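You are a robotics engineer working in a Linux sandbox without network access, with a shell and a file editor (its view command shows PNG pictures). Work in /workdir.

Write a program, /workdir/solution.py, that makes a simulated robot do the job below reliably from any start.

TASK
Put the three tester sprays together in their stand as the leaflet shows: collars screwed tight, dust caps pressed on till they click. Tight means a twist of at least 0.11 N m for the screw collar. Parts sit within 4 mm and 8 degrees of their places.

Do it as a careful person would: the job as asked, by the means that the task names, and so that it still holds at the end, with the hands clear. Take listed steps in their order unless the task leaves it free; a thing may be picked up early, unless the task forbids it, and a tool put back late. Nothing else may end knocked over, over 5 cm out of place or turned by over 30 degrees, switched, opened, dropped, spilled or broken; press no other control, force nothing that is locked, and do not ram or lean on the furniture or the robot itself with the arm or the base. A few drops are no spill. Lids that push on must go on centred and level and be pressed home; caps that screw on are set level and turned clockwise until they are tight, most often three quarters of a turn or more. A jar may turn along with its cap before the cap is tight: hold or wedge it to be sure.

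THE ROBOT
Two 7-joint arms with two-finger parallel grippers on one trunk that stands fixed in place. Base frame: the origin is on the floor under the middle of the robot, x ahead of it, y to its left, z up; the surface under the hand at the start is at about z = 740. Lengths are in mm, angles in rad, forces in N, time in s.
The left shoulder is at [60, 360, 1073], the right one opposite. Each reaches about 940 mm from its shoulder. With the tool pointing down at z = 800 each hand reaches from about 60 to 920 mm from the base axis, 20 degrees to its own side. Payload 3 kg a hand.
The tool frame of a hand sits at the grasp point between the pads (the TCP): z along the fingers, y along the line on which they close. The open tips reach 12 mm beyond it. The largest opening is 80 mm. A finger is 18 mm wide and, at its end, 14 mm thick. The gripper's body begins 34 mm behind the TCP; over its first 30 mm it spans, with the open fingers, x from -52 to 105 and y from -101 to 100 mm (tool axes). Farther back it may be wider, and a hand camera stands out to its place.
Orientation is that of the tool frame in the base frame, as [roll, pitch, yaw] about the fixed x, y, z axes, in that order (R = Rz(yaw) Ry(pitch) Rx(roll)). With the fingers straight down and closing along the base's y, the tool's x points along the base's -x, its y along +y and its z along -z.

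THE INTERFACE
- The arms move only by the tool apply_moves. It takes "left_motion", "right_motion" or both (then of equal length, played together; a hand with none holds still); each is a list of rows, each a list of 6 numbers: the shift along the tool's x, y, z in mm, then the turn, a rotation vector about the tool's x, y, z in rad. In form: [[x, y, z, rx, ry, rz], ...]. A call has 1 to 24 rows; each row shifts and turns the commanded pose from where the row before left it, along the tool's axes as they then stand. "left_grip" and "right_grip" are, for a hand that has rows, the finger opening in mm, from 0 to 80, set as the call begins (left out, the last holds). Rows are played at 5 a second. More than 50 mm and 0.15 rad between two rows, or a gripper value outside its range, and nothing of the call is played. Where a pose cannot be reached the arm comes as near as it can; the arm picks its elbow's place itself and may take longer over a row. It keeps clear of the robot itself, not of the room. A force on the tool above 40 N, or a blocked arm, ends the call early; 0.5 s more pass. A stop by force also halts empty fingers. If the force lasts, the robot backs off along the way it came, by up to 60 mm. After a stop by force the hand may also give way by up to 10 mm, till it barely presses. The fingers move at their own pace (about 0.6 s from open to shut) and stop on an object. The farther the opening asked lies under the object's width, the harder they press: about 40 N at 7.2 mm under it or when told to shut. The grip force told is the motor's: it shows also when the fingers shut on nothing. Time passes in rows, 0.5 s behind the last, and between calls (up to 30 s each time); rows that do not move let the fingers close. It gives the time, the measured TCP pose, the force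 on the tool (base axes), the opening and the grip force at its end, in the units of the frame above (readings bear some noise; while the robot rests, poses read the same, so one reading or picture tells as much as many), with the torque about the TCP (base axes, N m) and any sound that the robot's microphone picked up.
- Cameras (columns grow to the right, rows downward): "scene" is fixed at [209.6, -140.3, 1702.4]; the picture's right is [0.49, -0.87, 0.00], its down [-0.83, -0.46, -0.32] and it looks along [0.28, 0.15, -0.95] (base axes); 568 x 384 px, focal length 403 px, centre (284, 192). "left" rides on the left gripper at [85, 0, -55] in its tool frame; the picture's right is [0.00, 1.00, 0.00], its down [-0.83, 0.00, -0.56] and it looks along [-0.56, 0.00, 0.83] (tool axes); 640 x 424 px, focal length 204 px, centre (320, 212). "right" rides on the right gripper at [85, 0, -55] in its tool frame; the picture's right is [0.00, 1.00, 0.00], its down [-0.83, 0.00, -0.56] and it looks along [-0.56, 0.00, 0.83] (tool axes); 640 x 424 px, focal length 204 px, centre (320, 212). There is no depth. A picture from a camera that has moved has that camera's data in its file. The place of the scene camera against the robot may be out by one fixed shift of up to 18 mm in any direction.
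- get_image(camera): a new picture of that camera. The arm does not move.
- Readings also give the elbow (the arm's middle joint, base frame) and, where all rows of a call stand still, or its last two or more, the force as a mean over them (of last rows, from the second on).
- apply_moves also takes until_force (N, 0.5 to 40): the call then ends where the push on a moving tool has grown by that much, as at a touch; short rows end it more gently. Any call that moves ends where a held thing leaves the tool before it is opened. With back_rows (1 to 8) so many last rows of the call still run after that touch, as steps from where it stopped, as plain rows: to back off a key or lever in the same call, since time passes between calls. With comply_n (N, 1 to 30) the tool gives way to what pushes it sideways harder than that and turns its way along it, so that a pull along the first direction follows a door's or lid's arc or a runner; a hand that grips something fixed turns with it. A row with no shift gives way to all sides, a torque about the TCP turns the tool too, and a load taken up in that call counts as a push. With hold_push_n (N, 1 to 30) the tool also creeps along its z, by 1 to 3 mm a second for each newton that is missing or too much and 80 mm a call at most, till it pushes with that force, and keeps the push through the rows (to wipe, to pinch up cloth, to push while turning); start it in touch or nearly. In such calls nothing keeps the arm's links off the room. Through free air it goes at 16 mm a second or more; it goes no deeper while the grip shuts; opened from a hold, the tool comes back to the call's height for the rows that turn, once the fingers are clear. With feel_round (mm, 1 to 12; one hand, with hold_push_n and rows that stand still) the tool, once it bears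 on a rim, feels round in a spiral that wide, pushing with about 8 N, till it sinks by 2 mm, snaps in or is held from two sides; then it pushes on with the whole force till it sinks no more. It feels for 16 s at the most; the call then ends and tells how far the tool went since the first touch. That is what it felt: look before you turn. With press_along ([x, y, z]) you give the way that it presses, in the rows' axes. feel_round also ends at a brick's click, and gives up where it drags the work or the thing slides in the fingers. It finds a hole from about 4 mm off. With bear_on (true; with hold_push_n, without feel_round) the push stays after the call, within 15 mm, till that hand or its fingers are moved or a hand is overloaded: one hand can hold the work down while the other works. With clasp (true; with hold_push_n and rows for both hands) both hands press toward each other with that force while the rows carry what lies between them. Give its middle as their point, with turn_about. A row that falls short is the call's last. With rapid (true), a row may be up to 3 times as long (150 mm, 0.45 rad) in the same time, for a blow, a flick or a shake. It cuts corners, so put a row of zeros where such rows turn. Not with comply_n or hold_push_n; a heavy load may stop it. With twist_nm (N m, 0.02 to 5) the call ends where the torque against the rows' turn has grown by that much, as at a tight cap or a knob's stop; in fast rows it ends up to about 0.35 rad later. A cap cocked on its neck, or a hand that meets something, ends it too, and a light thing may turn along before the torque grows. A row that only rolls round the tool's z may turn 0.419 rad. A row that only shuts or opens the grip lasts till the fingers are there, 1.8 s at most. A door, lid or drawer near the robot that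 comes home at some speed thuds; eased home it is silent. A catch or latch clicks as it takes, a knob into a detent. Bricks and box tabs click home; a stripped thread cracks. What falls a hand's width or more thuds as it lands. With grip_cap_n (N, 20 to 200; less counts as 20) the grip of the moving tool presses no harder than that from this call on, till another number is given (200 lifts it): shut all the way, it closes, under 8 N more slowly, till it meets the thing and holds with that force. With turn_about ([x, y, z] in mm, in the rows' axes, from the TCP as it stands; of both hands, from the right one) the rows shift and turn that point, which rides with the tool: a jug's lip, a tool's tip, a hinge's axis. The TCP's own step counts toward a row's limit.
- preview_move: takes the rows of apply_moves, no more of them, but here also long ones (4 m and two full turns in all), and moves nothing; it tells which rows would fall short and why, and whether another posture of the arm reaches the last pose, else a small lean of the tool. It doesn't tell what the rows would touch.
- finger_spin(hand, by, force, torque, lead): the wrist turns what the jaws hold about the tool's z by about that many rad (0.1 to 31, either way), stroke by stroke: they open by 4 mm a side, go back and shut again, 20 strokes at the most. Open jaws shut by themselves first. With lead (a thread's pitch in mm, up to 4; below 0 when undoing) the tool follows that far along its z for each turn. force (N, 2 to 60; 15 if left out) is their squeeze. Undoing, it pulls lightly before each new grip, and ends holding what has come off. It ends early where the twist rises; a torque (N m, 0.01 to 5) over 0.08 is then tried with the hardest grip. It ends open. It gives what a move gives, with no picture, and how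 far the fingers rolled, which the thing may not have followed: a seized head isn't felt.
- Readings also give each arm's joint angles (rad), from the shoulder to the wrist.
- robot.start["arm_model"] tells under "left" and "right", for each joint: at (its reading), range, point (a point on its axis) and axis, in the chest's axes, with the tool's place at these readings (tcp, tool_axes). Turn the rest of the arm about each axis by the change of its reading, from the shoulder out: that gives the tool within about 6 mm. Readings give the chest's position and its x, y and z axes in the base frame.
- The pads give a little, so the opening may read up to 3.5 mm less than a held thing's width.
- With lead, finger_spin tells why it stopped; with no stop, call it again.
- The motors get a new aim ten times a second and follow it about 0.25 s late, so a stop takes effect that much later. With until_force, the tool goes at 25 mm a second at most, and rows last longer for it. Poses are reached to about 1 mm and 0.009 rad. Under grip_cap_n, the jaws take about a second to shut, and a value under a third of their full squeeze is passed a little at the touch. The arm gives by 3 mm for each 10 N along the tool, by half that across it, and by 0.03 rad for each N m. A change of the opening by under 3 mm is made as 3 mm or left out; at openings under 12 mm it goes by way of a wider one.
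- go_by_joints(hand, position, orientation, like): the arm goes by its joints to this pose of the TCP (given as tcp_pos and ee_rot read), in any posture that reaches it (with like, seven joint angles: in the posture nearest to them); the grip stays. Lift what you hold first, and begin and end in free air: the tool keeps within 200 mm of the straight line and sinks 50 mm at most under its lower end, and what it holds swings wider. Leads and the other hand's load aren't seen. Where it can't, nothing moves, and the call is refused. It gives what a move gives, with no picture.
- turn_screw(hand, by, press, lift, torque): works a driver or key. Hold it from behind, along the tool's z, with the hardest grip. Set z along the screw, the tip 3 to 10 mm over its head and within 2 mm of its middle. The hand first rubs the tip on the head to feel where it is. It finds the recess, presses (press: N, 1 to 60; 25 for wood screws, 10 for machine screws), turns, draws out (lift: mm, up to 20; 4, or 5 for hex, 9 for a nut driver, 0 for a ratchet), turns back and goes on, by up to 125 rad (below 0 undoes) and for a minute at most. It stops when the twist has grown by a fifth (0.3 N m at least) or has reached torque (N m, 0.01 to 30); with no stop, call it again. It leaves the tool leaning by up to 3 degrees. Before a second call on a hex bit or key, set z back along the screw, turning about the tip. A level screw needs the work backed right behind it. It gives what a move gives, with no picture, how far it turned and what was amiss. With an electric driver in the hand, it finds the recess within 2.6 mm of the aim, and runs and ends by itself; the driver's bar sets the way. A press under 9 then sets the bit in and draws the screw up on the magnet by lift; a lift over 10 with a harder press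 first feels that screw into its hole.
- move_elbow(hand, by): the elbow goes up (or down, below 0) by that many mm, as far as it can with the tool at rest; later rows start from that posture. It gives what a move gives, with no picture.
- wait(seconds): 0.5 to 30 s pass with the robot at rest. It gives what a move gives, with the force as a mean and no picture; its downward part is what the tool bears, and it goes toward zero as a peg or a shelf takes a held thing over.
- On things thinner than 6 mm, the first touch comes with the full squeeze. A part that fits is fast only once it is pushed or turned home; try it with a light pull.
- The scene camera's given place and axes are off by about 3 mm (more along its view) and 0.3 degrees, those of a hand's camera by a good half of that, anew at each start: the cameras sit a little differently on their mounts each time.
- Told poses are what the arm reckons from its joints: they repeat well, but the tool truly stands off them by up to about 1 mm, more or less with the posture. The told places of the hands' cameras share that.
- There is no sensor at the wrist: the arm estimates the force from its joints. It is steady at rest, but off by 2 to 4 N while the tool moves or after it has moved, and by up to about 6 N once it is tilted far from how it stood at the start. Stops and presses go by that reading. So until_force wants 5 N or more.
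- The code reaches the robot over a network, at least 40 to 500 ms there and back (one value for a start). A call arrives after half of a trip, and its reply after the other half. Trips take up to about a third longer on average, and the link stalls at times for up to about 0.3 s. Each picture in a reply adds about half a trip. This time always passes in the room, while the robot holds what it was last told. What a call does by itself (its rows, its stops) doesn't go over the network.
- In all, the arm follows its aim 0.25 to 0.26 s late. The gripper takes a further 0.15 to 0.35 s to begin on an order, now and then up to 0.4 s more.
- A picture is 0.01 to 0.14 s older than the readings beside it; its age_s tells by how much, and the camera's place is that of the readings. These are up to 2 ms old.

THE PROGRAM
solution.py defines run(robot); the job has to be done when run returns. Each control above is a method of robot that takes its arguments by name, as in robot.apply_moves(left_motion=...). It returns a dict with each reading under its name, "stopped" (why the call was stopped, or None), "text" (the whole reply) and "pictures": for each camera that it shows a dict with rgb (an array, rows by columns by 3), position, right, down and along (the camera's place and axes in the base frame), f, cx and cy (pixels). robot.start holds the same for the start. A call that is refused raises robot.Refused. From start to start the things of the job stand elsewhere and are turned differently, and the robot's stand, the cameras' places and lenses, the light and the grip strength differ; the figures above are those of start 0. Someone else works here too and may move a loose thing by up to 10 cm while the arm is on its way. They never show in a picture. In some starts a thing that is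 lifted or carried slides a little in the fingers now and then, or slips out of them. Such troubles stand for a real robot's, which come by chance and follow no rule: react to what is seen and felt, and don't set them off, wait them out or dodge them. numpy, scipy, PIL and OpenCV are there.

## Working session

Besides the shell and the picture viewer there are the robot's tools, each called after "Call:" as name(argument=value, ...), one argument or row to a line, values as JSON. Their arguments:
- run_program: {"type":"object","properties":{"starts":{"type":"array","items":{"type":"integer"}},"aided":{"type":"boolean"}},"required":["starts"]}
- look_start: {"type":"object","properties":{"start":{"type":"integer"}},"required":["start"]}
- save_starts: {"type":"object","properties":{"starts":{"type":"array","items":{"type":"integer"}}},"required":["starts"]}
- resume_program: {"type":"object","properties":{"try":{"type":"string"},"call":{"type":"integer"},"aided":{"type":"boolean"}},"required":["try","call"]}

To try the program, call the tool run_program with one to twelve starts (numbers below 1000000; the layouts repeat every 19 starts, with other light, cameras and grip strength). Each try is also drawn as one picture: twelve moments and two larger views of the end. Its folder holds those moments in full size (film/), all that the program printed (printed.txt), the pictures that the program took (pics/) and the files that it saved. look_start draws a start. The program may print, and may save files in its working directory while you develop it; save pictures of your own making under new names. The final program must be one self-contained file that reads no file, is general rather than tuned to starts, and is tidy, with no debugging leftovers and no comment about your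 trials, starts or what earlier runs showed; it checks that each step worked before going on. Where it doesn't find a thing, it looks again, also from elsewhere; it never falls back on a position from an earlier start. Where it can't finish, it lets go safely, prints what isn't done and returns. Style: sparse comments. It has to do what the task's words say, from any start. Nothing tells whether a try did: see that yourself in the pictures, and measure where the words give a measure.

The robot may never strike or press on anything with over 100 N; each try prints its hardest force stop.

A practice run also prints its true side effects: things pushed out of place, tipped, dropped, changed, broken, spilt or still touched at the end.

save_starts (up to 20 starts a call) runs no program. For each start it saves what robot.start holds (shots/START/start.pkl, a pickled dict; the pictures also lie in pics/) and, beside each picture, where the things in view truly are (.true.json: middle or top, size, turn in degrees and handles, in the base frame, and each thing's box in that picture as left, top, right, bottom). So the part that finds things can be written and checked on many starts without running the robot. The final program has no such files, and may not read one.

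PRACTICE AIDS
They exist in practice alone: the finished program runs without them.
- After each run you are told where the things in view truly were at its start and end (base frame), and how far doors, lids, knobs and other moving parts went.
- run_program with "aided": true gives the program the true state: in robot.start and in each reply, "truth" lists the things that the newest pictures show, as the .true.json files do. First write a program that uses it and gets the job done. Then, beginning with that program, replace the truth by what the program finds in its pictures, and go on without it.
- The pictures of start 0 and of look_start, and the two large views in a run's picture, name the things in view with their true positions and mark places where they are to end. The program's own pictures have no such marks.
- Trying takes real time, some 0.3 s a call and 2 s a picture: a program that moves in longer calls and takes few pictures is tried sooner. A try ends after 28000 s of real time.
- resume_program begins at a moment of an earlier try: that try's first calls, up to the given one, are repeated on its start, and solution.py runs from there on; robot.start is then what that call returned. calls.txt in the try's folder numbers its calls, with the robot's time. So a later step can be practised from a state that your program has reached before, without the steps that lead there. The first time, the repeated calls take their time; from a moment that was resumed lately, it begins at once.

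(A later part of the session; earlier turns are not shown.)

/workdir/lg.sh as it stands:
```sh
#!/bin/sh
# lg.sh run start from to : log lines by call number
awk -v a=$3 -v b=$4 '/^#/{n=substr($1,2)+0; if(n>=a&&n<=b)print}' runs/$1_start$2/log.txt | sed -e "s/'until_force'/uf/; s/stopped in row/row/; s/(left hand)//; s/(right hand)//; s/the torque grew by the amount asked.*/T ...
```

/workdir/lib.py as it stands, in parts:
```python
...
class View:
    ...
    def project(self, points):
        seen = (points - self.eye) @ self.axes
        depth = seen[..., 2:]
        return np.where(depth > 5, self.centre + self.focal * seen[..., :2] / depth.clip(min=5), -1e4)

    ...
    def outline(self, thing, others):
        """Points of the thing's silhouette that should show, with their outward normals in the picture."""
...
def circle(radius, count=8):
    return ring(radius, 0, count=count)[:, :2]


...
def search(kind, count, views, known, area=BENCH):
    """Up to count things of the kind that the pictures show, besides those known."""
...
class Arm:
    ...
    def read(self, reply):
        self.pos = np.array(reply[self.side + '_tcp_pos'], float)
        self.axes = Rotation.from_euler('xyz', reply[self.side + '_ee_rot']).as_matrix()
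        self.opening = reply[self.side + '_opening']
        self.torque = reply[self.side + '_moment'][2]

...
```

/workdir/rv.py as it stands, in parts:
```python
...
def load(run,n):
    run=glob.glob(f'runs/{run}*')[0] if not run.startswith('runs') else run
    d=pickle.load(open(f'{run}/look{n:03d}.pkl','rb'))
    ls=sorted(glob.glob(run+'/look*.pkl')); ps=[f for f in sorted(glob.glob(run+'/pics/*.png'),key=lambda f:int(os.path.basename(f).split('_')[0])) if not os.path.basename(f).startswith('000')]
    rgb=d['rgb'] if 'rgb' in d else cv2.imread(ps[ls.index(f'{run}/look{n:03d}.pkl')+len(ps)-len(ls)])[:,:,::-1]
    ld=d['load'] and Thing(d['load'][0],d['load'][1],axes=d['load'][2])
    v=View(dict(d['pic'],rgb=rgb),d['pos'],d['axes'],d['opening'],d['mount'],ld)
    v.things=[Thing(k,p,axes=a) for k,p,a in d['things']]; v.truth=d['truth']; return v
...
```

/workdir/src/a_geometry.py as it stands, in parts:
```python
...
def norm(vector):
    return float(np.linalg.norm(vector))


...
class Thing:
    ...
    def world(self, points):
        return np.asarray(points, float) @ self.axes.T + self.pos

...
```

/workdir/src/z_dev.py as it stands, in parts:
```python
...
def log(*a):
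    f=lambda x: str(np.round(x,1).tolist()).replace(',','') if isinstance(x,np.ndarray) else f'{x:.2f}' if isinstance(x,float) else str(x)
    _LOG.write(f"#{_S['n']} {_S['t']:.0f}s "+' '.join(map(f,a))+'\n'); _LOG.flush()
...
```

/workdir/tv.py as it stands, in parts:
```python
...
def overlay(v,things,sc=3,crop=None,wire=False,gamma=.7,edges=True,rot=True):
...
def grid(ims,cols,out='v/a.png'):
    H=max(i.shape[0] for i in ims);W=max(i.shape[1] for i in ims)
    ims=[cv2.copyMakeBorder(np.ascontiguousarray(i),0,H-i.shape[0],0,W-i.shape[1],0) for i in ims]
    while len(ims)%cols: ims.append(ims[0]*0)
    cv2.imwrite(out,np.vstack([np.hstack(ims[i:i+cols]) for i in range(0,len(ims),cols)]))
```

```bash
cd /workdir && cat > slides.py <<'EOF'
import re,sys,glob
for f in sorted(glob.glob(f'runs/{sys.argv[1]}_start*/log.txt')):
    for l in open(f):
        m=re.search(r'inhand (.*?) n .* before TRUE\[(\S+) (\S+) ([-\d.]+)',l)
        if m:
            d=[float(x) for x in m.groups()[1:]]; t=re.search(r'tilt (\d+)',l)
            if max(map(abs,d))>2.6 or t and int(t[1])>2: print(f.split('/')[1][4:],re.sub(r' dy\w* ?\S* after',' after',l.strip())[:150])
EOF
python3 slides.py 020; ./lg.sh 020 10 30 44 165 | grep -v "locate"; ./lg.sh 020 9 415 430 165
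```

```text
start0 #292 536s   inhand collar n 100 sh 1.00 dfoot [-0.2 -0.0 3.2] dpitch 0.0 before TRUE[0.5 -0.3 -2.8] after TRUE[0.3 -0.1 0.3] dyaw 58.2 tilt 0
start16 #434 690s   inhand sign n 99 sh 0.95 dfoot [5.1 -0.0 -3.4] dpitch 0.3 before TRUE[-0.5 -2.9 -1.3] d after TRUE[-0.6 -1.3 -7.2] dyaw 0.1 tilt 0
start16 #436 692s   inhand sign n 93 sh 0.89 dfoot [1.9 -0.0 -0.1] dpitch 1.1 before TRUE[-0.8 -1.4 -7.3] d after TRUE[-0.8 -1.9 -9.1] dyaw 0.1 tilt 0
start16 #506 779s   inhand sign n 98 sh 0.92 dfoot [4.2 -0.0 -1.2] dpitch 2.7 before TRUE[-1.4 -0.8 -6.1] d after TRUE[-1.4 -0.9 -10.5] dyaw -0.1 tilt 2
start16 #508 781s   inhand sign n 101 sh 0.94 dfoot [2.0 -0.0 2.7] dpitch 1.4 before TRUE[-1.1 -1.2 -10.7]  after TRUE[-1.0 -4.4 -11.8] dyaw -0.1 tilt 2
start16 #581 870s   inhand sign n 93 sh 0.86 dfoot [-0.1 -0.0 0.7] dpitch 0.2 before TRUE[-0.7 -4.0 -12.9]  after TRUE[-0.7 -4.7 -12.5] dyaw 0.1 tilt 1
start16 #583 872s   inhand sign n 95 sh 0.88 dfoot [-0.3 -0.0 1.1] dpitch 0.1 before TRUE[-0.5 -5.5 -12.4]  after TRUE[-0.4 -6.4 -11.8] dyaw 0.5 tilt 1
start5 #355 667s   inhand sign n 0 sh 0.00 dfoot [0.0 0.0 -0.0] dpitch -0.0 before TRUE[-0.7 -12.0 -29.4] after TRUE[-0.7 -12.0 -29.4] dyaw 0.5 tilt 19
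start5 #357 669s   inhand sign n 10 sh 0.14 dfoot [75.6 -0.0 -27.5] dpitch 48.8 before TRUE[-2.1 -6.1 -15.5]  after TRUE[-2.1 -6.1 -15.5] dyaw 1.3 tilt 9
start6 #348 594s   inhand sign n 98 sh 0.92 dfoot [0.9 -0.0 -0.9] dpitch 0.6 before TRUE[-0.1 0.3 -7.9] after TRUE[-0.1 0.9 -9.1] dyaw 0.3 tilt 1
start6 #420 690s   inhand sign n 41 sh 0.37 dfoot [36.4 -0.0 -7.2] dpitch 23.5 before TRUE[-1.1 3.3 4.8] after TRUE[-1.1 3.3 4.8] dyaw 1.0 tilt 9
start6 #422 692s   inhand sign n 56 sh 0.51 dfoot [37.1 -0.0 -7.4] dpitch 23.9 before TRUE[-1.7 2.7 5.0] after TRUE[-1.8 5.4 -31.1] dyaw 0.5 tilt 9
start7 #58 112s   inhand green n 103 sh 0.67 dfoot [1.8 0.0 -1.0] dpitch 1.3 before TRUE[-0.9 -2.9 0.3] after TRUE[-1.0 -0.9 -0.0] dyaw -0.3 tilt 0
start7 #404 820s   inhand sign n 100 sh 0.99 dfoot [-0.8 -0.0 -2.5] dpitch -0.4 before TRUE[0.6 -4.9 -0.6] after TRUE[0.5 -2.3 -0.6] dyaw -0.4 tilt 1
start8 #62 132s   inhand cap n 100 sh 0.83 dfoot [-2.0 -0.0 -0.8] dpitch -0.1 before TRUE[2.8 0.5 0.2] after TRUE[0.7 0.1 0.1] dyaw 11.0 tilt 0
start9 #245 499s   inhand pump holder n 97 sh 0.83 dfoot [0.1 -0.0 -0.0] dpitch -0.1 before TRUE[0.8 -0.1 -3.2] after TRUE[0.7 -0.1 -3.2] dyaw -0.2 tilt 0
start9 #281 558s   inhand pump holder n 99 sh 0.85 dfoot [-0.0 0.0 0.1] dpitch -0.3 before TRUE[0.7 -0.1 -4.3] after TRUE[0.8 -0.0 -4.3] dyaw -0.3 tilt 0
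#30 68s     r 1 {'grip': 45.0} [617.4 46.5 838.8] yaw -1.590 F [-0.6 0.0 0.3] Mz -0.14 op 45.60 
#32 70s PICK green right cost 3 at [ 709. -152.  740.] yaw 100 pitch 0 to [616. -29. 750.] seat real 188
#33 74s     r 7 {'grip': 58.0} [708.8 -151.7 923.5] yaw -1.396 F [-0.3 -0.4 -0.4] Mz -0.02 op 57.50 
#39 83s     r 10 {uf: 8} [709.5 -151.2 828.5] yaw -1.447 F [-0.3 1.0 2.4] Mz 0.00 op 57.50 
#40 85s     r 1 {'grip': 0.0} [709.5 -151.3 828.6] yaw -1.445 F [-0.3 0.8 2.4] Mz 0.00 op 35.70 
#41 87s PLACE green real 222
#42 89s     r 8 {} [614.7 -29.0 919.7] yaw -1.590 F [-0.8 -0.1 0.3] Mz -0.01 op 6.50 row 8 : the held thing left the tool; the commanded pose is now the measured one
#42 89s TROUBLE in place the right arm was stopped: row 8 : the held thing left the tool; the commanded pose is now the measured one
#42 89s WITHDRAW  real 229
#43 91s     r 1 {'grip': 18.5} [614.7 -29.0 919.7] yaw -1.590 F [-0.8 -1.5 0.3] Mz 0.01 op 18.10 
#44 93s SURVEY  real 234
#415 811s   locate cap 1 True n 113 sh 0.97 d [-1.5 -1.5] 0.0 at [707.4 -71.2 874.0] TRUE[1.6 1.2 0.0] dyaw -33.4
#415 811s PRESS  real 2701
#416 813s     r 1 {'grip': 0.0} [709.1 -70.2 940.4] yaw -2.653 F [-2.2 3.6 1.4] Mz 0.09 op 0.00 
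#418 817s     r 9 {uf: 18} [708.3 -71.1 916.8] yaw -2.653 F [-0.3 0.9 0.2] Mz 0.00 op 0.00 heard: snap | row 9 : TOUCH
#419 818s PICK sign right cost 14 at [575. -45. 750.] yaw -108 pitch -72 to [670.   9. 750.] seat real 2722
#420 824s     r 24 {'grip': 18.0} [548.0 -129.2 891.9] yaw 1.274 F [-2.3 1.5 1.4] Mz -0.20 op 18.00 
#421 825s     r 3 {'grip': 18.0} [547.7 -129.4 849.1] yaw 1.267 F [-0.3 1.4 0.9] Mz -0.14 op 18.00 
#422 825s   locate sign 1 True n 120 sh 1.00 d [2.5 1.3] -0.1 at [577.8 -43.7 750.0] TRUE[-1.8 -1.3 0.0] dyaw -0.1
#424 827s   locate sign 2 True n 209 sh 1.00 d [0.0 -0.0] -0.0 at [577.9 -43.7 750.0] TRUE[-1.9 -1.3 0.0] dyaw -0.0
#427 832s     r 4 {uf: 8} [549.6 -128.3 787.3] yaw 1.269 F [-1.0 2.6 1.0] Mz -0.20 op 18.00 
#428 833s     r 1 {'grip': 0.0} [549.6 -128.3 787.4] yaw 1.267 F [-1.3 2.7 1.3] Mz -0.22 op 3.60 
#429 834s     r 2 {} [549.5 -128.6 816.8] yaw 1.262 F [-0.4 3.1 1.3] Mz -0.33 op 0.00 row 2 : the held thing left the tool; the commanded pose is now the measured on
#429 834s TROUBLE in pick the right arm was stopped: row 2 : the held thing left the tool; the commanded pose is now the measured one
#429 834s WITHDRAW  real 2760
#430 836s     r 1 {'grip': 12.0} [549.6 -128.7 816.7] yaw 1.262 F [-0.7 3.1 1.3] Mz -0.36 op 11.90 
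```

```bash
cd /workdir && f() { n=$(grep -m1 "PICK sign\|PUSH_SIGN" runs/020_start$1/log.txt | awk '{print substr($1,2)}'); echo "== $1"; ./lg.sh 020 $1 $n $2 160 | sed -n '/PICK sign\|PUSH_SIGN/,$p' | grep -v "'grip': 80\|locate stand\|presence" | sed -e 's/ Mz [-0-9.]*//; s/ real [0-9]*//' ; }; f 0 447; f 7 337; f 6 365
```

```text
== 0
#426 776s PICK sign right cost 13 at [445.  23. 750.] yaw -96 pitch -72 to [658.  15. 750.] seat
#427 783s     r 24 {'grip': 18.0} [435.6 -64.8 849.6] yaw 1.482 F [1.3 -0.9 1.4] op 18.00 
#428 784s     r 2 {'grip': 18.0} [435.6 -64.7 849.6] yaw 1.484 F [1.3 -0.8 1.4] op 18.00 
#429 784s   locate sign 1 True n 119 sh 0.99 d [-0.1 0.8] 0.0 at [444.9 24.1 750.0] TRUE[1.1 -1.1 0.0] dyaw -0.1
#431 786s   locate sign 2 True n 238 sh 0.99 d [0.0 -0.1] 0.0 at [444.9 24.0 750.0] TRUE[1.1 -1.0 0.0] dyaw -0.1
#432 788s     r 4 {uf: 8} [436.4 -64.3 786.6] yaw 1.484 F [-1.8 1.1 1.4] op 18.00 
#433 790s     r 1 {'grip': 0.0} [436.3 -64.2 786.6] yaw 1.483 F [-1.9 1.0 1.5] op 3.20 
#434 791s PLACE sign
#436 795s   inhand sign n 90 sh 0.90 dfoot [0.0 -0.0 -0.7] dpitch 0.0 before TRUE[0.1 -0.4 0.5] dya after TRUE[0.2 0.2 0.2] dyaw 0.1
#438 798s   inhand sign n 99 sh 0.97 dfoot [0.2 0.0 -1.2] dpitch 0.0 before TRUE[0.9 -0.1 0.0] dya after TRUE[1.0 1.0 -0.5] dyaw 0.1
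#438 798s SINK 
#441 804s     r 8 {uf: 6} [652.9 -72.6 786.9] yaw 1.541 F [1.6 -1.8 2.0] op 3.20 row 7 : TOUCH
#442 805s     r 1 {'grip': 10.0} [653.4 -71.8 787.1] yaw 1.531 F [4.5 -1.3 1.4] op 9.90 
#444 807s   locate sign 1 True n 116 sh 0.98 d [-2.2 -0.7] -0.7 at [655.9 13.6 750.0] TRUE[1.1 0.4 0.0] dyaw -0.1
#444 807s WITHDRAW 
#445 809s     r 1 {'grip': 22.2} [652.6 -71.2 816.7] yaw 1.531 F [0.8 0.3 2.6] op 22.10 
#447 816s END
== 7
#332 667s PICK sign right cost 15 at [556. 112. 750.] yaw -95 pitch -72 to [641. 114. 750.] seat
#334 676s     r 18 {'grip': 18.0} [547.2 23.9 850.1] yaw 1.464 F [-3.3 1.3 0.4] op 17.90 
#335 676s   locate sign 1 True n 120 sh 1.00 d [-1.2 2.9] -0.2 at [554.6 114.5 750.0] TRUE[0.4 -3.5 0.0] dyaw 0.5
#337 679s   locate sign 2 False n 211 sh 0.88 d [0.0 0.0] 0.0 at [554.6 114.5 750.0] TRUE[0.4 -3.5 0.0] dyaw 0.5
#337 679s TROUBLE in pick the sign is not where it was
#337 679s WITHDRAW 
== 6
#337 580s PICK sign left cost 14 at [481. 107. 750.] yaw -89 pitch -72 to [574. 124. 750.] seat
#338 585s     l 19 {'grip': 18.0} [481.9 17.5 850.0] yaw 1.587 F [1.2 2.9 2.4] op 18.00 
#339 585s   locate sign 1 True n 120 sh 1.00 d [-0.4 0.6] 0.1 at [480.9 107.3 750.0] TRUE[0.1 -0.3 0.0] dyaw 0.0
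#341 587s   locate sign 2 True n 205 sh 0.97 d [-0.1 -0.2] 0.0 at [480.8 107.1 750.0] TRUE[0.2 -0.1 0.0] dyaw 0.0
#342 588s     l 4 {uf: 8} [481.6 18.5 786.8] yaw 1.587 F [1.5 3.8 2.4] op 18.00 
#343 589s     l 1 {'grip': 0.0} [481.6 18.5 786.9] yaw 1.587 F [1.8 3.8 2.7] op 3.60 
#344 590s PLACE sign
#346 592s   inhand sign n 100 sh 0.94 dfoot [6.5 0.0 -2.7] dpitch 0.4 before TRUE[-0.5 -0.4 -0.6] d after TRUE[-0.5 0.2 -7.7] dyaw 0.3 tilt 1
#348 594s   inhand sign n 98 sh 0.92 dfoot [0.9 -0.0 -0.9] dpitch 0.6 before TRUE[-0.1 0.3 -7.9] dy after TRUE[-0.1 0.9 -9.1] dyaw 0.3 tilt 1
#348 594s SINK 
#351 599s     l 8 {uf: 6} [577.1 35.9 792.7] yaw 1.608 F [1.3 2.2 1.2] op 3.60 row 3 : TOUCH
#354 602s     l 8 {uf: 6} [576.3 37.9 787.0] yaw 1.604 F [2.1 3.1 4.3] op 3.60 row 5 : TOUCH
#358 606s     l 7 {uf: 6} [576.5 35.8 787.0] yaw 1.602 F [0.8 1.6 1.4] op 3.60 row 3 : TOUCH
#362 610s     l 7 {uf: 6} [577.8 37.2 788.3] yaw 1.592 F [-1.2 0.4 2.6] op 3.60 row 3 : TOUCH
```

```bash
cd /workdir && export OMP_NUM_THREADS=1 && cat > r3.py <<'EOF'
from rv import *
ims=[]
for a in sys.argv[1:]:
    run,n=a.split(':'); v=load(run,int(n)); im=overlay(v,[],2,(200,0,440,424),rot=False)
    T=[t for t in v.things if t.kind=='sign']+([v.load] if v.load else [])
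    for t in T:
        for tone,pts,n in v.outline(t,v.things):
            for q in v.project(t.world(pts)): cv2.circle(im,tuple(np.round(((q-[200,0])*2-.5)*8).astype(int)),7,(0,0,255),-1,cv2.LINE_AA,3)
    ims.append(im[::-1,::-1])
grid(ims,4)
EOF
python3 r3.py 020_start7:335 020_start7:337 020_start6:346 020_start6:348
```

```text
(no output)
```

View /workdir/v/a.png

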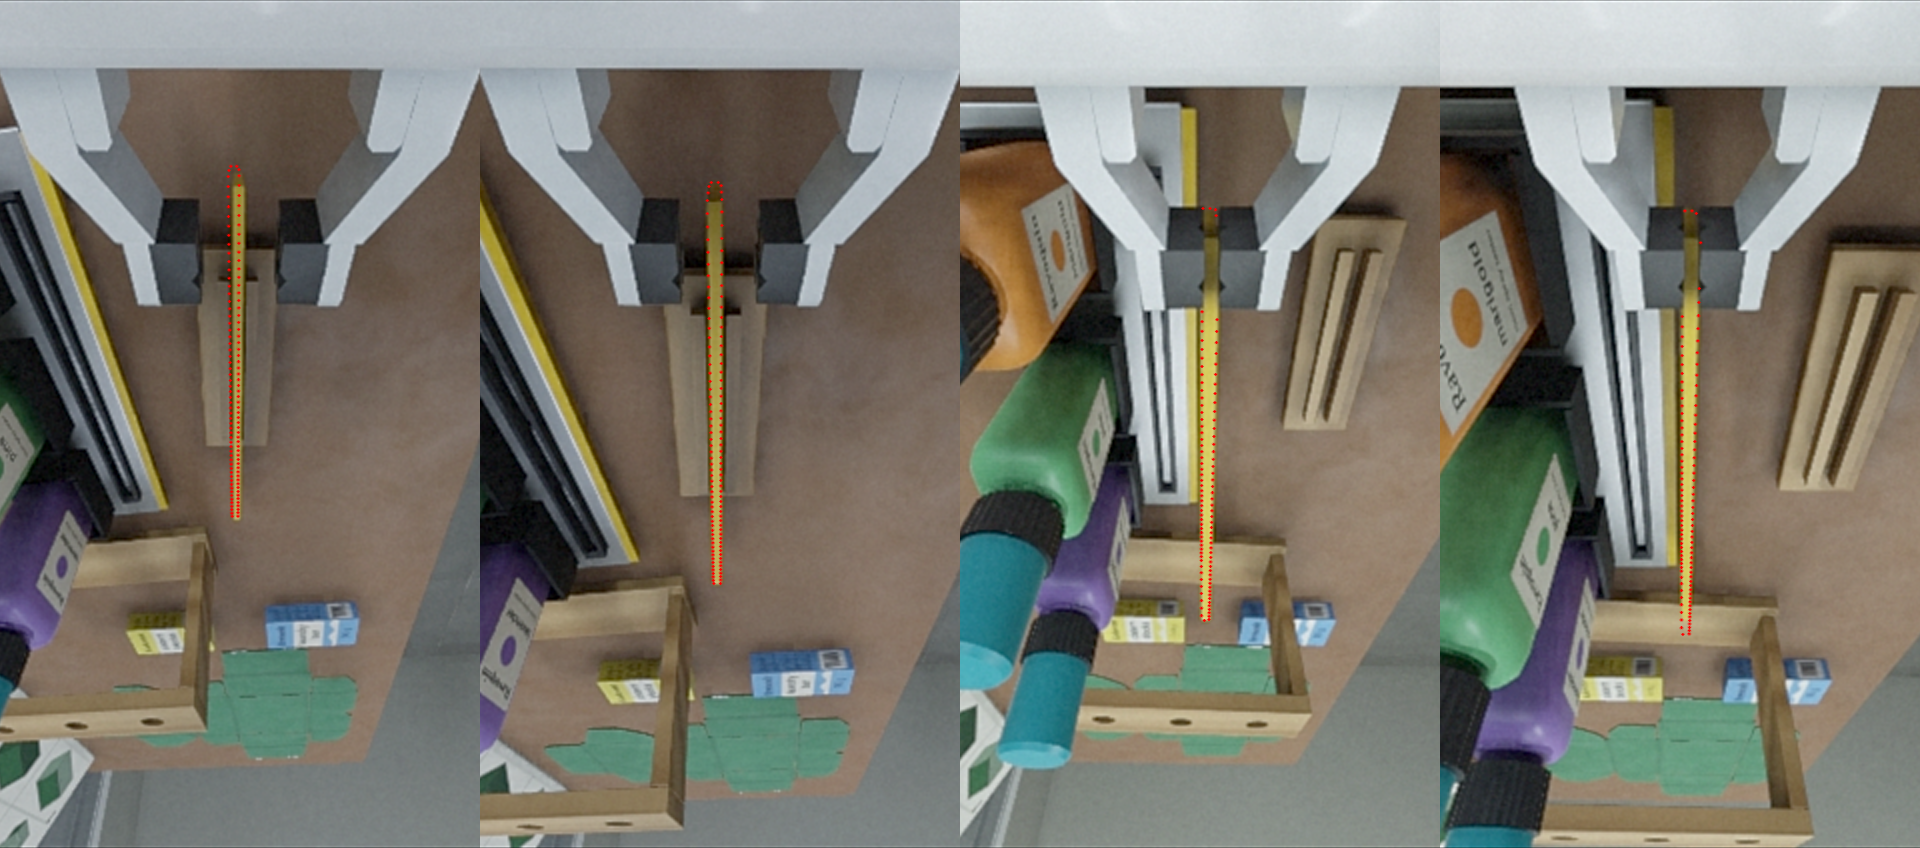

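```bash
cd /workdir && f() { echo "== $1"; ./lg.sh 020 $1 $2 $3 160 | grep -v "'grip': 80\|locate stand\|presence\|WITHDRAW" | sed -e 's/ Mz [-0-9.]*//; s/ real [0-9]*//' ; }; f 5 325 338 | tail -n 16; f 5 353 363 | grep -v "locate .* 6 True"; f 12 575 589 | tail -n 9; f 15 378 391 | tail -n 14; f 16 415 433 | tail -n 17
```

```text
== 5
#327 612s   locate sign 1 True n 87 sh 0.95 d [0.1 -2.1] 0.1 at [433.3 35.5 750.0] TRUE[0.7 0.5 0.0] dyaw 0.2
#327 612s PICK sign right cost 15 at [433.  36. 750.] yaw 108 pitch -72 to [526. -12. 750.] seat
#328 618s     r 23 {'grip': 18.0} [407.5 120.0 849.1] yaw -1.257 F [1.0 -0.5 -5.0] op 18.60 
#329 618s   locate sign 1 True n 118 sh 0.98 d [1.4 -2.6] 0.1 at [434.7 32.9 750.0] TRUE[-0.7 3.1 0.0] dyaw 0.1
#331 620s   locate sign 2 True n 208 sh 0.99 d [-0.3 0.2] -0.0 at [434.4 33.1 750.0] TRUE[-0.4 2.9 0.0] dyaw 0.2
#333 623s     r 4 {uf: 8} [406.6 118.9 787.1] yaw -1.264 F [0.8 0.6 -5.0] op 18.60 
#334 625s     r 1 {'grip': 0.0} [406.5 118.8 786.6] yaw -1.262 F [0.9 0.4 -5.1] op 3.40 
#335 626s PLACE sign
#337 630s TROUBLE in place the right arm fell short
#338 632s TROUBLE in withdraw the right arm fell short
== 5
#355 667s   inhand sign n 0 sh 0.00 dfoot [0.0 0.0 -0.0] dpitch -0.0 before TRUE[-0.7 -12.0 -29.4] after TRUE[-0.7 -12.0 -29.4] dyaw 0.5 tilt 19
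#357 669s   inhand sign n 10 sh 0.14 dfoot [75.6 -0.0 -27.5] dpitch 48.8 before TRUE[-2.1 -6.1 -15.5]  after TRUE[-2.1 -6.1 -15.5] dyaw 1.3 tilt 9
#357 669s SINK 
#360 675s     r 8 {uf: 6} [536.6 -99.8 788.1] yaw 1.674 F [-3.5 -0.4 2.9] op 3.40 row 6 : TOUCH
#361 676s     r 1 {'grip': 10.0} [536.6 -99.9 788.2] yaw 1.674 F [-3.8 -0.7 2.2] op 10.30 
#363 677s   locate sign 1 False n 95 sh 0.79 d [0.0 0.0] 0.0 at [528.2 -10.3 750.0] TRUE[-1.2 -0.7 0.0] dyaw 0.6
#363 677s TROUBLE in place the sign is not where it was
#578 911s     r 1 {'grip': 0.0} [477.4 -117.7 787.2] yaw 1.413 F [-1.3 3.0 -2.3] op 3.30 
#579 912s PLACE sign
#581 915s   inhand sign n 81 sh 0.78 dfoot [0.4 0.0 -0.9] dpitch 0.2 before TRUE[-0.1 -1.8 -0.2] d after TRUE[0.0 -1.0 -0.8] dyaw 0.3 tilt 1
#583 918s   inhand sign n 102 sh 0.99 dfoot [0.2 0.0 -0.2] dpitch 0.1 before TRUE[-0.5 -1.7 -1.3] d after TRUE[-0.4 -1.5 -1.6] dyaw 0.3
#583 918s SINK 
#586 923s     r 8 {uf: 6} [570.0 -210.7 787.4] yaw 1.424 F [-1.4 0.8 -0.3] op 3.30 row 7 : TOUCH
#587 925s     r 1 {'grip': 10.0} [569.3 -210.8 787.5] yaw 1.422 F [-4.3 0.5 -1.2] op 9.90 
#589 926s   locate sign 1 False n 106 sh 0.88 d [0.0 0.0] 0.0 at [582.9 -123.6 750.0] TRUE[0.1 -0.4 0.0] dyaw 0.4
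#589 926s TROUBLE in place the sign is not where it was
== 15
#379 655s     r 9 {uf: 28} [572.0 -122.9 919.1] yaw -2.768 F [-1.2 -1.9 1.0] op 0.00 row 9 : TOUCH
#380 656s PUSH_SIGN 
#381 659s     r 12 {'grip': 60.0} [489.1 -11.7 833.9] yaw -3.065 F [-2.0 -1.6 1.5] op 59.80 
#382 659s   locate sign 1 True n 79 sh 0.86 d [0.7 0.3] -0.0 at [466.7 -13.7 750.0] TRUE[-0.7 -0.3 0.0] dyaw -0.3
#383 664s     r 16 {uf: 8} [489.0 -11.8 764.9] yaw -3.065 F [-1.2 -2.5 1.9] op 59.80 
#384 666s     r 9 {uf: 10} [463.4 -15.8 764.7] yaw 3.114 F [-0.8 -3.2 0.4] op 59.80 
#387 669s   locate sign 1 True n 79 sh 0.86 d [-0.9 3.1] 0.0 at [445.8 -13.9 750.0] TRUE[-0.8 -0.1 0.0] dyaw -0.4
#387 669s PICK sign right cost 15 at [446. -14. 750.] yaw -92 pitch -72 to [529. -47. 750.] seat
#388 675s     r 24 {'grip': 18.0} [442.6 -103.3 849.6] yaw 1.527 F [-3.2 -4.3 2.4] op 17.70 
#389 675s   locate sign 1 True n 120 sh 1.00 d [-1.4 2.2] -0.0 at [444.4 -11.7 750.0] TRUE[0.6 -2.3 0.0] dyaw -0.3
#391 677s   locate sign 2 False n 205 sh 0.85 d [0.0 0.0] 0.0 at [444.4 -11.7 750.0] TRUE[0.6 -2.3 0.0] dyaw -0.3
#391 677s TROUBLE in pick the sign is not where it was
== 16
#415 660s     r 9 {uf: 18} [713.8 25.0 917.1] yaw -2.574 F [-0.2 0.1 2.2] op 0.00 heard: snap | row 9 : TOUCH
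#416 661s PUSH_SIGN 
#417 665s     r 12 {'grip': 60.0} [598.2 140.5 834.1] yaw -2.688 F [-0.3 0.4 0.4] op 60.10 
#418 665s   locate sign 1 True n 92 sh 1.00 d [-0.6 -0.4] -0.1 at [577.0 129.0 750.0] TRUE[-0.0 0.0 0.0] dyaw 0.1
#419 669s     r 16 {uf: 8} [598.1 140.0 764.4] yaw -2.688 F [0.0 0.0 2.0] op 60.10 
#420 672s     r 11 {uf: 10} [571.9 124.0 764.7] yaw -2.897 F [1.5 0.6 -0.5] op 60.10 
#423 675s   locate sign 1 True n 77 sh 0.84 d [-2.3 6.1] 0.0 at [554.4 121.1 750.0] TRUE[0.6 -0.1 0.0] dyaw 0.1
#423 675s PICK sign right cost 16 at [554. 121. 750.] yaw -76 pitch -72 to [671. 100. 750.] seat
#424 680s     r 23 {'grip': 18.0} [574.8 36.0 849.1] yaw 1.807 F [1.6 -0.8 5.2] op 17.70 
#425 680s   locate sign 1 True n 90 sh 1.00 d [0.0 1.5] 0.1 at [554.4 122.6 750.0] TRUE[0.6 -1.6 0.0] dyaw -0.0
#427 682s   locate sign 2 True n 210 sh 1.00 d [0.2 0.1] -0.0 at [554.6 122.7 750.0] TRUE[0.4 -1.7 0.0] dyaw -0.0
#430 685s     r 4 {uf: 8} [576.2 36.0 787.7] yaw 1.807 F [1.5 -1.2 5.3] op 17.70 
#431 686s     r 1 {'grip': 0.0} [576.1 36.0 787.7] yaw 1.807 F [1.6 -1.5 5.4] op 3.10 
#432 687s PLACE sign
```

```bash
cd /workdir && ./lg.sh 020 5 335 356 220 | grep -v "locate\|presence"; python3 - <<'EOF'
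import pickle,numpy as np
d=pickle.load(open('shots/5/start.pkl','rb'))
np.set_printoptions(precision=2,suppress=True)
m=d['arm_model']['right']
for k in m: print(k,np.array(m[k]).round(2).tolist())
EOF
ls runs/020_start5/film
```

```text
#335 626s PLACE sign real 2091
#337 630s TROUBLE in place the right arm fell short
#337 630s WITHDRAW  real 2106
#338 632s TROUBLE in withdraw the right arm fell short
#338 632s WITHDRAW  real 2113
#339 633s SURVEY  real 2118
#347 652s     l 12 {'grip': 80.0} [399.9 169.2 1045.4] yaw -3.140 F [0.2 -0.1 2.0] Mz 0.07 op 80.20 
#349 654s     l 8 {'grip': 80.0} [660.3 170.4 1045.8] yaw -3.138 F [-0.2 0.0 1.4] Mz 0.03 op 80.20 
#351 657s     l 10 {'grip': 80.0} [560.1 -0.5 1045.6] yaw 2.093 F [-0.5 0.8 2.6] Mz -0.09 op 80.20 
#352 657s PLACE sign real 2194
#355 667s   inhand sign n 0 sh 0.00 dfoot [0.0 0.0 -0.0] dpitch -0.0 before TRUE[-0.7 -12.0 -29.4] after TRUE[-0.7 -12.0 -29.4] dyaw 0.5 tilt 19
at [0.17, -0.23, 0.13, 2.19, 0.03, 1.18, 0.28]
range [[-2.86, 2.86], [-1.73, 1.73], [-2.86, 2.86], [0.1, 3.04], [-2.86, 2.86], [-0.58, 3.12], [-3.65, 2.08]]
point [[60.0, -360.0, 0.0], [60.0, -360.0, 0.0], [-9.9, -371.8, 307.9], [67.0, -348.3, 326.3], [437.7, -239.8, 255.4], [437.7, -239.8, 255.4], [522.4, -215.7, 148.4]]
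axis [[0.0, 0.0, 1.0], [-0.17, 0.99, 0.0], [-0.22, -0.04, 0.97], [-0.29, 0.96, -0.03], [0.89, 0.25, -0.38], [-0.27, 0.96, -0.0], [0.0, -0.0, -1.0]]
00_0s.png
01_37s.png
02_60s.png
03_94s.png
04_123s.png
05_173s.png
06_216s.png
07_308s.png
08_381s.png
09_530s.png
10_620s.png
11_713s.pngTraceback (most recent call last):
  File "<stdin>", line 5, in <module>
numpy._core._exceptions._UFuncOutputCastingError: Cannot cast ufunc 'multiply' output from dtype('float64') to dtype('bool') with casting rule 'same_kind'
```

```bash
cd /workdir && cat > moved.py <<'EOF'
import sys,glob,pickle,os,numpy as np
for run in sorted(glob.glob(f'runs/{sys.argv[1]}_start*')):
    s=int(run.split('start')[1]); last={}; out=[]
    if s<19:
        for f in glob.glob(f'shots/{s}/**/*.true.json',recursive=True):
            import json
            j=json.load(open(f)); j=j['things'] if isinstance(j,dict) else j
            for t in j: last.setdefault(t['name'],[]).append(np.array(t['centre'],float))
    for f in sorted(glob.glob(run+'/look*.pkl')):
        d=pickle.load(open(f,'rb'))
        for t in d['truth'] or []:
            c=np.array(t['centre'],float); L=last.setdefault(t['name'],[])
            if 'mailer' in t['name'] or 'leaflet' in t['name']: continue
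            if L and min(np.linalg.norm(c-p) for p in L)>6 and c[2]<830 and not (d['load'] and np.linalg.norm(d['load'][1][:2]-c[:2])<30) and np.linalg.norm(d['pos'][:2]-c[:2])>25 and t['name']!='tester sign':
                out.append(f"{os.path.basename(f)[4:7]} {t['name']} {c.astype(int).tolist()} tilt {t.get('tilt')}")
            L.append(c)
    print(s,out[:6])
EOF
python3 moved.py 020; python3 moved.py 019
```

```text
0 ['050 thumb nut [605, -555, 747] tilt 0', '369 dust cap [562, 156, 756] tilt 0']
10 ['046 green spray bottle [721, -70, 758] tilt 90']
11 []
12 []
15 []
16 ['378 thumb nut [755, -455, 747] tilt 0', '567 orange spray bottle [725, 26, 809] tilt 0', '567 mist pump [725, 26, 829] tilt 0']
4 []
5 ['345 orange spray bottle [569, -81, 812] tilt 9']
6 []
7 []
8 ['081 green spray bottle [733, -258, 799] tilt 0']
9 []
0 ['047 thumb nut [605, -555, 747] tilt 0']
1 []
2 ['117 mist pump [728, -54, 748] tilt 85']
3 []
```

```bash
cd /workdir && f() { echo "== $1"; ./lg.sh 020 $1 $2 $3 160 | grep -v "'grip': 80\|presence\|WITHDRAW" | sed -e 's/ Mz [-0-9.]*//; s/ real [0-9]*//; s/ op [0-9.]*//; s/ yaw [-0-9.]* F/ F/; s/ dyaw.*after/ after/; s/{uf: 6}//; s/: TOUCH//' ; }; n=$(grep -n "PLACE collar" runs/020_start0/log.txt | cut -d: -f2 | cut -d' ' -f1 | tr '\n' ' '); echo $n; f 0 215 296 | sed -n '/PICK collar/,$p' | grep -v "locate .* [6-9] True"
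```

```text
#127 #164 #223 #289
#215 419s PICK collar left cost 0 at [ 470. -106.  740.] yaw -50 pitch 0 to [623.  95. 863.] seat
#216 425s     l 22 {'grip': 53.0} [470.7 -106.3 829.8] F [1.5 0.6 1.2] 
#217 425s   locate collar 1 True n 59 sh 0.69 d [3.3 -2.7] 0.0 at [473.6 -108.7 740.0] TRUE[-2.6 1.7 0.0] dyaw 59.0
#219 427s   locate collar 2 True n 142 sh 0.68 d [-1.9 1.5] 0.0 at [471.7 -107.2 740.0] TRUE[-0.7 0.2 0.0] dyaw 59.0
#221 431s     l 7 {uf: 8} [471.7 -107.8 754.4] F [0.8 1.2 1.9] 
#222 433s     l 1 {'grip': 0.0} [471.8 -107.7 754.6] F [0.9 1.1 1.9] 
#223 434s PLACE collar
#225 437s   inhand collar n 98 sh 1.00 dfoot [0.1 -0.0 2.1] dpitch 0.0 before TRUE[-0.4 0.1 -1.8] dy after TRUE[-0.3 0.0 0.3] dyaw 58.2
#225 437s   locate stand 1 True n 271 sh 0.63 d [0.0 0.2] 0.1 at [630.9 16.9 740.0] TRUE[0.1 -0.9 0.0] dyaw 0.1
#225 437s   locate orange 1 True n 45 sh 0.52 d [-1.4 0.0] 0.6 at [622.0 95.3 750.0] TRUE[2.0 -0.3 0.0] dyaw -0.5
#227 440s   inhand collar n 88 sh 0.90 dfoot [0.3 -0.0 -0.2] dpitch 0.0 before TRUE[-0.1 -0.5 -0.3] d after TRUE[0.1 -0.6 -0.5] dyaw 58.2
#227 440s   locate stand 2 True n 563 sh 0.62 d [-0.2 0.3] -0.1 at [630.7 17.2 740.0] TRUE[0.3 -1.2 0.0] dyaw 0.1
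#227 440s   locate orange 2 True n 95 sh 0.56 d [-1.5 -0.0] 0.7 at [621.8 95.5 750.0] TRUE[2.2 -0.5 0.0] dyaw -0.5
#227 440s SINK 
#230 445s     l 14  [622.4 95.2 901.7] F [0.0 0.0 0.5] row 7 
#234 451s     l 10  [624.6 94.5 883.8] F [0.8 1.6 0.9] row 9 
#237 454s     l 6  [623.3 95.0 884.5] F [-0.2 1.3 1.4] row 4 
#239 457s     l 6  [622.7 94.9 884.6] F [0.3 0.6 -0.3] row 4 
#242 461s     l 7  [622.1 95.2 884.4] F [1.1 -0.3 1.9] row 5 
#244 464s     l 6  [622.0 95.4 884.3] F [1.6 0.6 0.6] row 4 
#248 468s     l 6  [621.4 95.8 884.6] F [0.1 -0.7 1.0] row 4 
#252 474s     l 7  [623.1 96.2 884.6] F [0.0 0.6 1.2] row 5 
#255 478s     l 7  [623.7 93.4 884.5] F [1.7 -0.4 1.8] row 6 
#259 482s     l 6  [622.3 93.6 884.5] F [0.5 -0.6 1.5] row 4 
#263 487s     l 6  [621.6 94.6 884.8] F [-0.1 0.8 -0.5] row 3 
#266 491s     l 7  [622.3 96.6 884.7] F [-0.7 -0.4 1.8] row 5 
#270 496s     l 7  [620.8 94.5 884.7] F [-0.3 0.0 0.8] row 5 
#274 501s     l 7  [621.0 95.7 884.8] F [1.3 1.3 1.1] row 5 
#275 502s TROUBLE in sink the collar did not reach its place
#275 502s TROUBLE in place the collar did not reach its place
#276 505s SURVEY 
#289 526s PLACE collar
#292 536s   inhand collar n 100 sh 1.00 dfoot [-0.2 -0.0 3.2] dpitch 0.0 before TRUE[0.5 -0.3 -2.8] dy after TRUE[0.3 -0.1 0.3] dyaw 58.2
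#292 536s   locate stand 1 True n 266 sh 0.63 d [0.2 0.3] 0.1 at [631.1 17.0 740.0] TRUE[-0.1 -1.0 0.0] dyaw 0.1
#292 536s   locate orange 1 True n 47 sh 0.63 d [-2.0 0.0] 0.6 at [621.7 95.4 750.0] TRUE[1.3 -1.4 0.0] dyaw -0.4
#294 538s   inhand collar n 96 sh 0.96 dfoot [0.2 -0.0 -0.1] dpitch 0.0 before TRUE[-0.5 -0.6 -0.3] d after TRUE[-0.4 -0.7 -0.4] dyaw 58.1
#294 538s   locate stand 2 True n 558 sh 0.62 d [-0.1 0.3] 0.0 at [631.0 17.3 740.0] TRUE[-0.0 -1.3 0.0] dyaw 0.1
#294 538s   locate orange 2 True n 91 sh 0.57 d [-1.7 -0.1] 0.7 at [621.8 95.6 750.0] TRUE[1.2 -1.6 0.0] dyaw -0.5
#294 538s SINK 
```

```bash
cd /workdir && cat > pecks.py <<'EOF'
import re,sys,glob,numpy as np,math
kind=sys.argv[2]
for f in sorted(glob.glob(f'runs/{sys.argv[1]}_start*/log.txt')):
    L=open(f).read().split('\n'); out=[]
    for i,l in enumerate(L):
        if 'PLACE '+kind in l and 'holder' not in l:
            P=[];loc=None;st=None;ih=None
            for m in L[i+1:]:
                if 'inhand' in m: ih=m
                if 'locate stand' in m: st=m
                elif 'locate' in m and not P: loc=m
                if "until_force': 6" in m: P.append(m)
                elif P and ('SCREW' in m or 'TROUBLE' in m or 'grip' in m): break
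                elif not P and 'TROUBLE' in m: break
            if not P or not st: continue
            v=lambda s,k: np.array(re.search(k+r'\[(.*?)\]',s)[1].split(),float)
            yaw=float(re.search(r'yaw (\S+)',P[-1])[1])+math.pi; R=np.array([[math.cos(yaw),math.sin(yaw)],[-math.sin(yaw),math.cos(yaw)]])
            fm=lambda x:'%4.1f %4.1f'%tuple(R@x[:2])
            side=P[0].split()[2]; pos=[v(p,r'\} ') for p in P]
            ihT=v(ih,'after TRUE')
            e=v(loc,'TRUE')-ihT if loc else np.zeros(3); d=v(loc,' d ') if loc else np.zeros(2)
            print(f.split('/')[1][9:].rjust(2),l.split()[0].ljust(5),side,'yaw%5.0f'%math.degrees((yaw+math.pi)%(2*math.pi)-math.pi),'n',len(P),'X' if 'TROUBLE' in m else ' ','err',fm(e),'| fit d',fm(d),'| won',fm(pos[-1]-pos[0]),'| z',' '.join('%.0f'%p[2] for p in pos[:3]))
EOF
python3 pecks.py 020 collar
```

```text
 0 #127  l yaw  -33 n 1   err  0.1 -0.1 | fit d  0.3 -0.3 | won  0.0  0.0 | z 877
 0 #164  l yaw  -33 n 5   err  0.4  0.4 | fit d -0.4 -0.3 | won  1.0 -1.3 | z 881 882 882
 0 #223  l yaw  -33 n 14 X err  1.7  1.2 | fit d -1.3 -0.8 | won -1.4 -0.4 | z 902 884 884
 0 #289  l yaw  -33 n 6   err  1.8  0.1 | fit d -1.4 -1.0 | won  1.1 -1.0 | z 888 888 888
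11 #124  l yaw  -39 n 1   err -0.1 -0.1 | fit d  0.2  0.2 | won  0.0  0.0 | z 877
11 #166  l yaw  -39 n 1   err  0.5  0.4 | fit d  0.0  0.0 | won  0.0  0.0 | z 876
11 #207  l yaw  -39 n 1   err -0.2 -0.0 | fit d  0.0  0.0 | won  0.0  0.0 | z 877
12 #140  r yaw   22 n 12   err  2.2  0.4 | fit d -0.9  0.0 | won  1.6  0.8 | z 882 883 883
12 #222  r yaw   22 n 8   err  2.6 -0.6 | fit d -2.5  0.2 | won  1.2 -0.4 | z 881 882 882
12 #294  r yaw   22 n 14 X err  3.0  0.1 | fit d -0.1  0.5 | won -1.9  1.2 | z 882 882 882
12 #362  r yaw   22 n 14 X err  2.8 -0.3 | fit d  0.1  0.5 | won -2.0  1.2 | z 882 882 882
12 #434  r yaw   22 n 11   err  2.0 -0.3 | fit d  0.1  0.6 | won  0.7  0.4 | z 882 882 882
15 #127  l yaw  -39 n 1   err -0.7  0.1 | fit d  0.3 -0.5 | won  0.0  0.0 | z 876
15 #169  l yaw  -39 n 2   err -0.5  0.9 | fit d  0.2 -0.4 | won -0.5 -0.0 | z 882 876
15 #214  l yaw  -38 n 1   err -0.3  0.1 | fit d  0.0  0.0 | won  0.0  0.0 | z 877
16 #150  l yaw  -27 n 1   err  0.9  0.1 | fit d -0.2  0.4 | won  0.0  0.0 | z 876
16 #191  l yaw  -27 n 4   err  1.3  0.3 | fit d -0.5 -0.3 | won  1.2  0.6 | z 899 899 899
16 #245  l yaw  -27 n 1   err -0.6 -0.9 | fit d  0.0  0.0 | won  0.0  0.0 | z 877
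 4 #119  l yaw  -45 n 5   err  1.8  0.8 | fit d  0.0 -0.1 | won  1.2  0.2 | z 898 898 898
 4 #176  r yaw   25 n 1   err  0.9  0.0 | fit d  0.0  0.1 | won  0.0  0.0 | z 877
 4 #218  r yaw   15 n 14 X err  2.4  0.3 | fit d -1.9  0.6 | won -0.4  0.4 | z 899 899 899
 4 #285  r yaw   15 n 7   err  3.0  0.2 | fit d -1.6  0.5 | won  2.2 -0.2 | z 882 882 882
 5 #119  l yaw  -34 n 1   err -0.3  0.4 | fit d  0.0  0.0 | won  0.0  0.0 | z 878
 5 #161  l yaw  -34 n 3   err  0.2 -0.2 | fit d  0.0  0.0 | won -0.9  0.3 | z 882 882 877
 5 #211  l yaw  -44 n 4   err -0.1  0.4 | fit d  0.3  0.3 | won -0.8 -0.8 | z 898 898 881
 6 #132  l yaw  -28 n 1   err  0.2  0.2 | fit d -0.6 -0.2 | won  0.0  0.0 | z 877
 6 #177  l yaw  -29 n 1   err  1.3  0.3 | fit d -0.8 -0.3 | won  0.0  0.0 | z 878
 6 #220  l yaw  -28 n 6   err -1.2 -0.2 | fit d -0.1  0.2 | won -0.4 -0.5 | z 881 881 881
 7 #158  l yaw  -28 n 1   err -0.2  0.4 | fit d -0.8 -0.3 | won  0.0  0.0 | z 877
 7 #200  l yaw  -27 n 1   err  0.8 -0.0 | fit d -0.4 -0.3 | won  0.0  0.0 | z 878
 7 #241  l yaw  -27 n 2   err  0.4  0.7 | fit d  0.5  0.1 | won -0.4  0.1 | z 881 877
 9 #123  l yaw  -32 n 1   err  1.7 -0.1 | fit d -0.9 -0.7 | won  0.0  0.0 | z 877
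 9 #172  l yaw  -32 n 1   err  0.7  0.7 | fit d -0.4 -0.6 | won  0.0  0.0 | z 876
 9 #296  r yaw   28 n 4   err  1.7 -1.4 | fit d -0.5  0.1 | won  0.1 -0.6 | z 898 881 881
```

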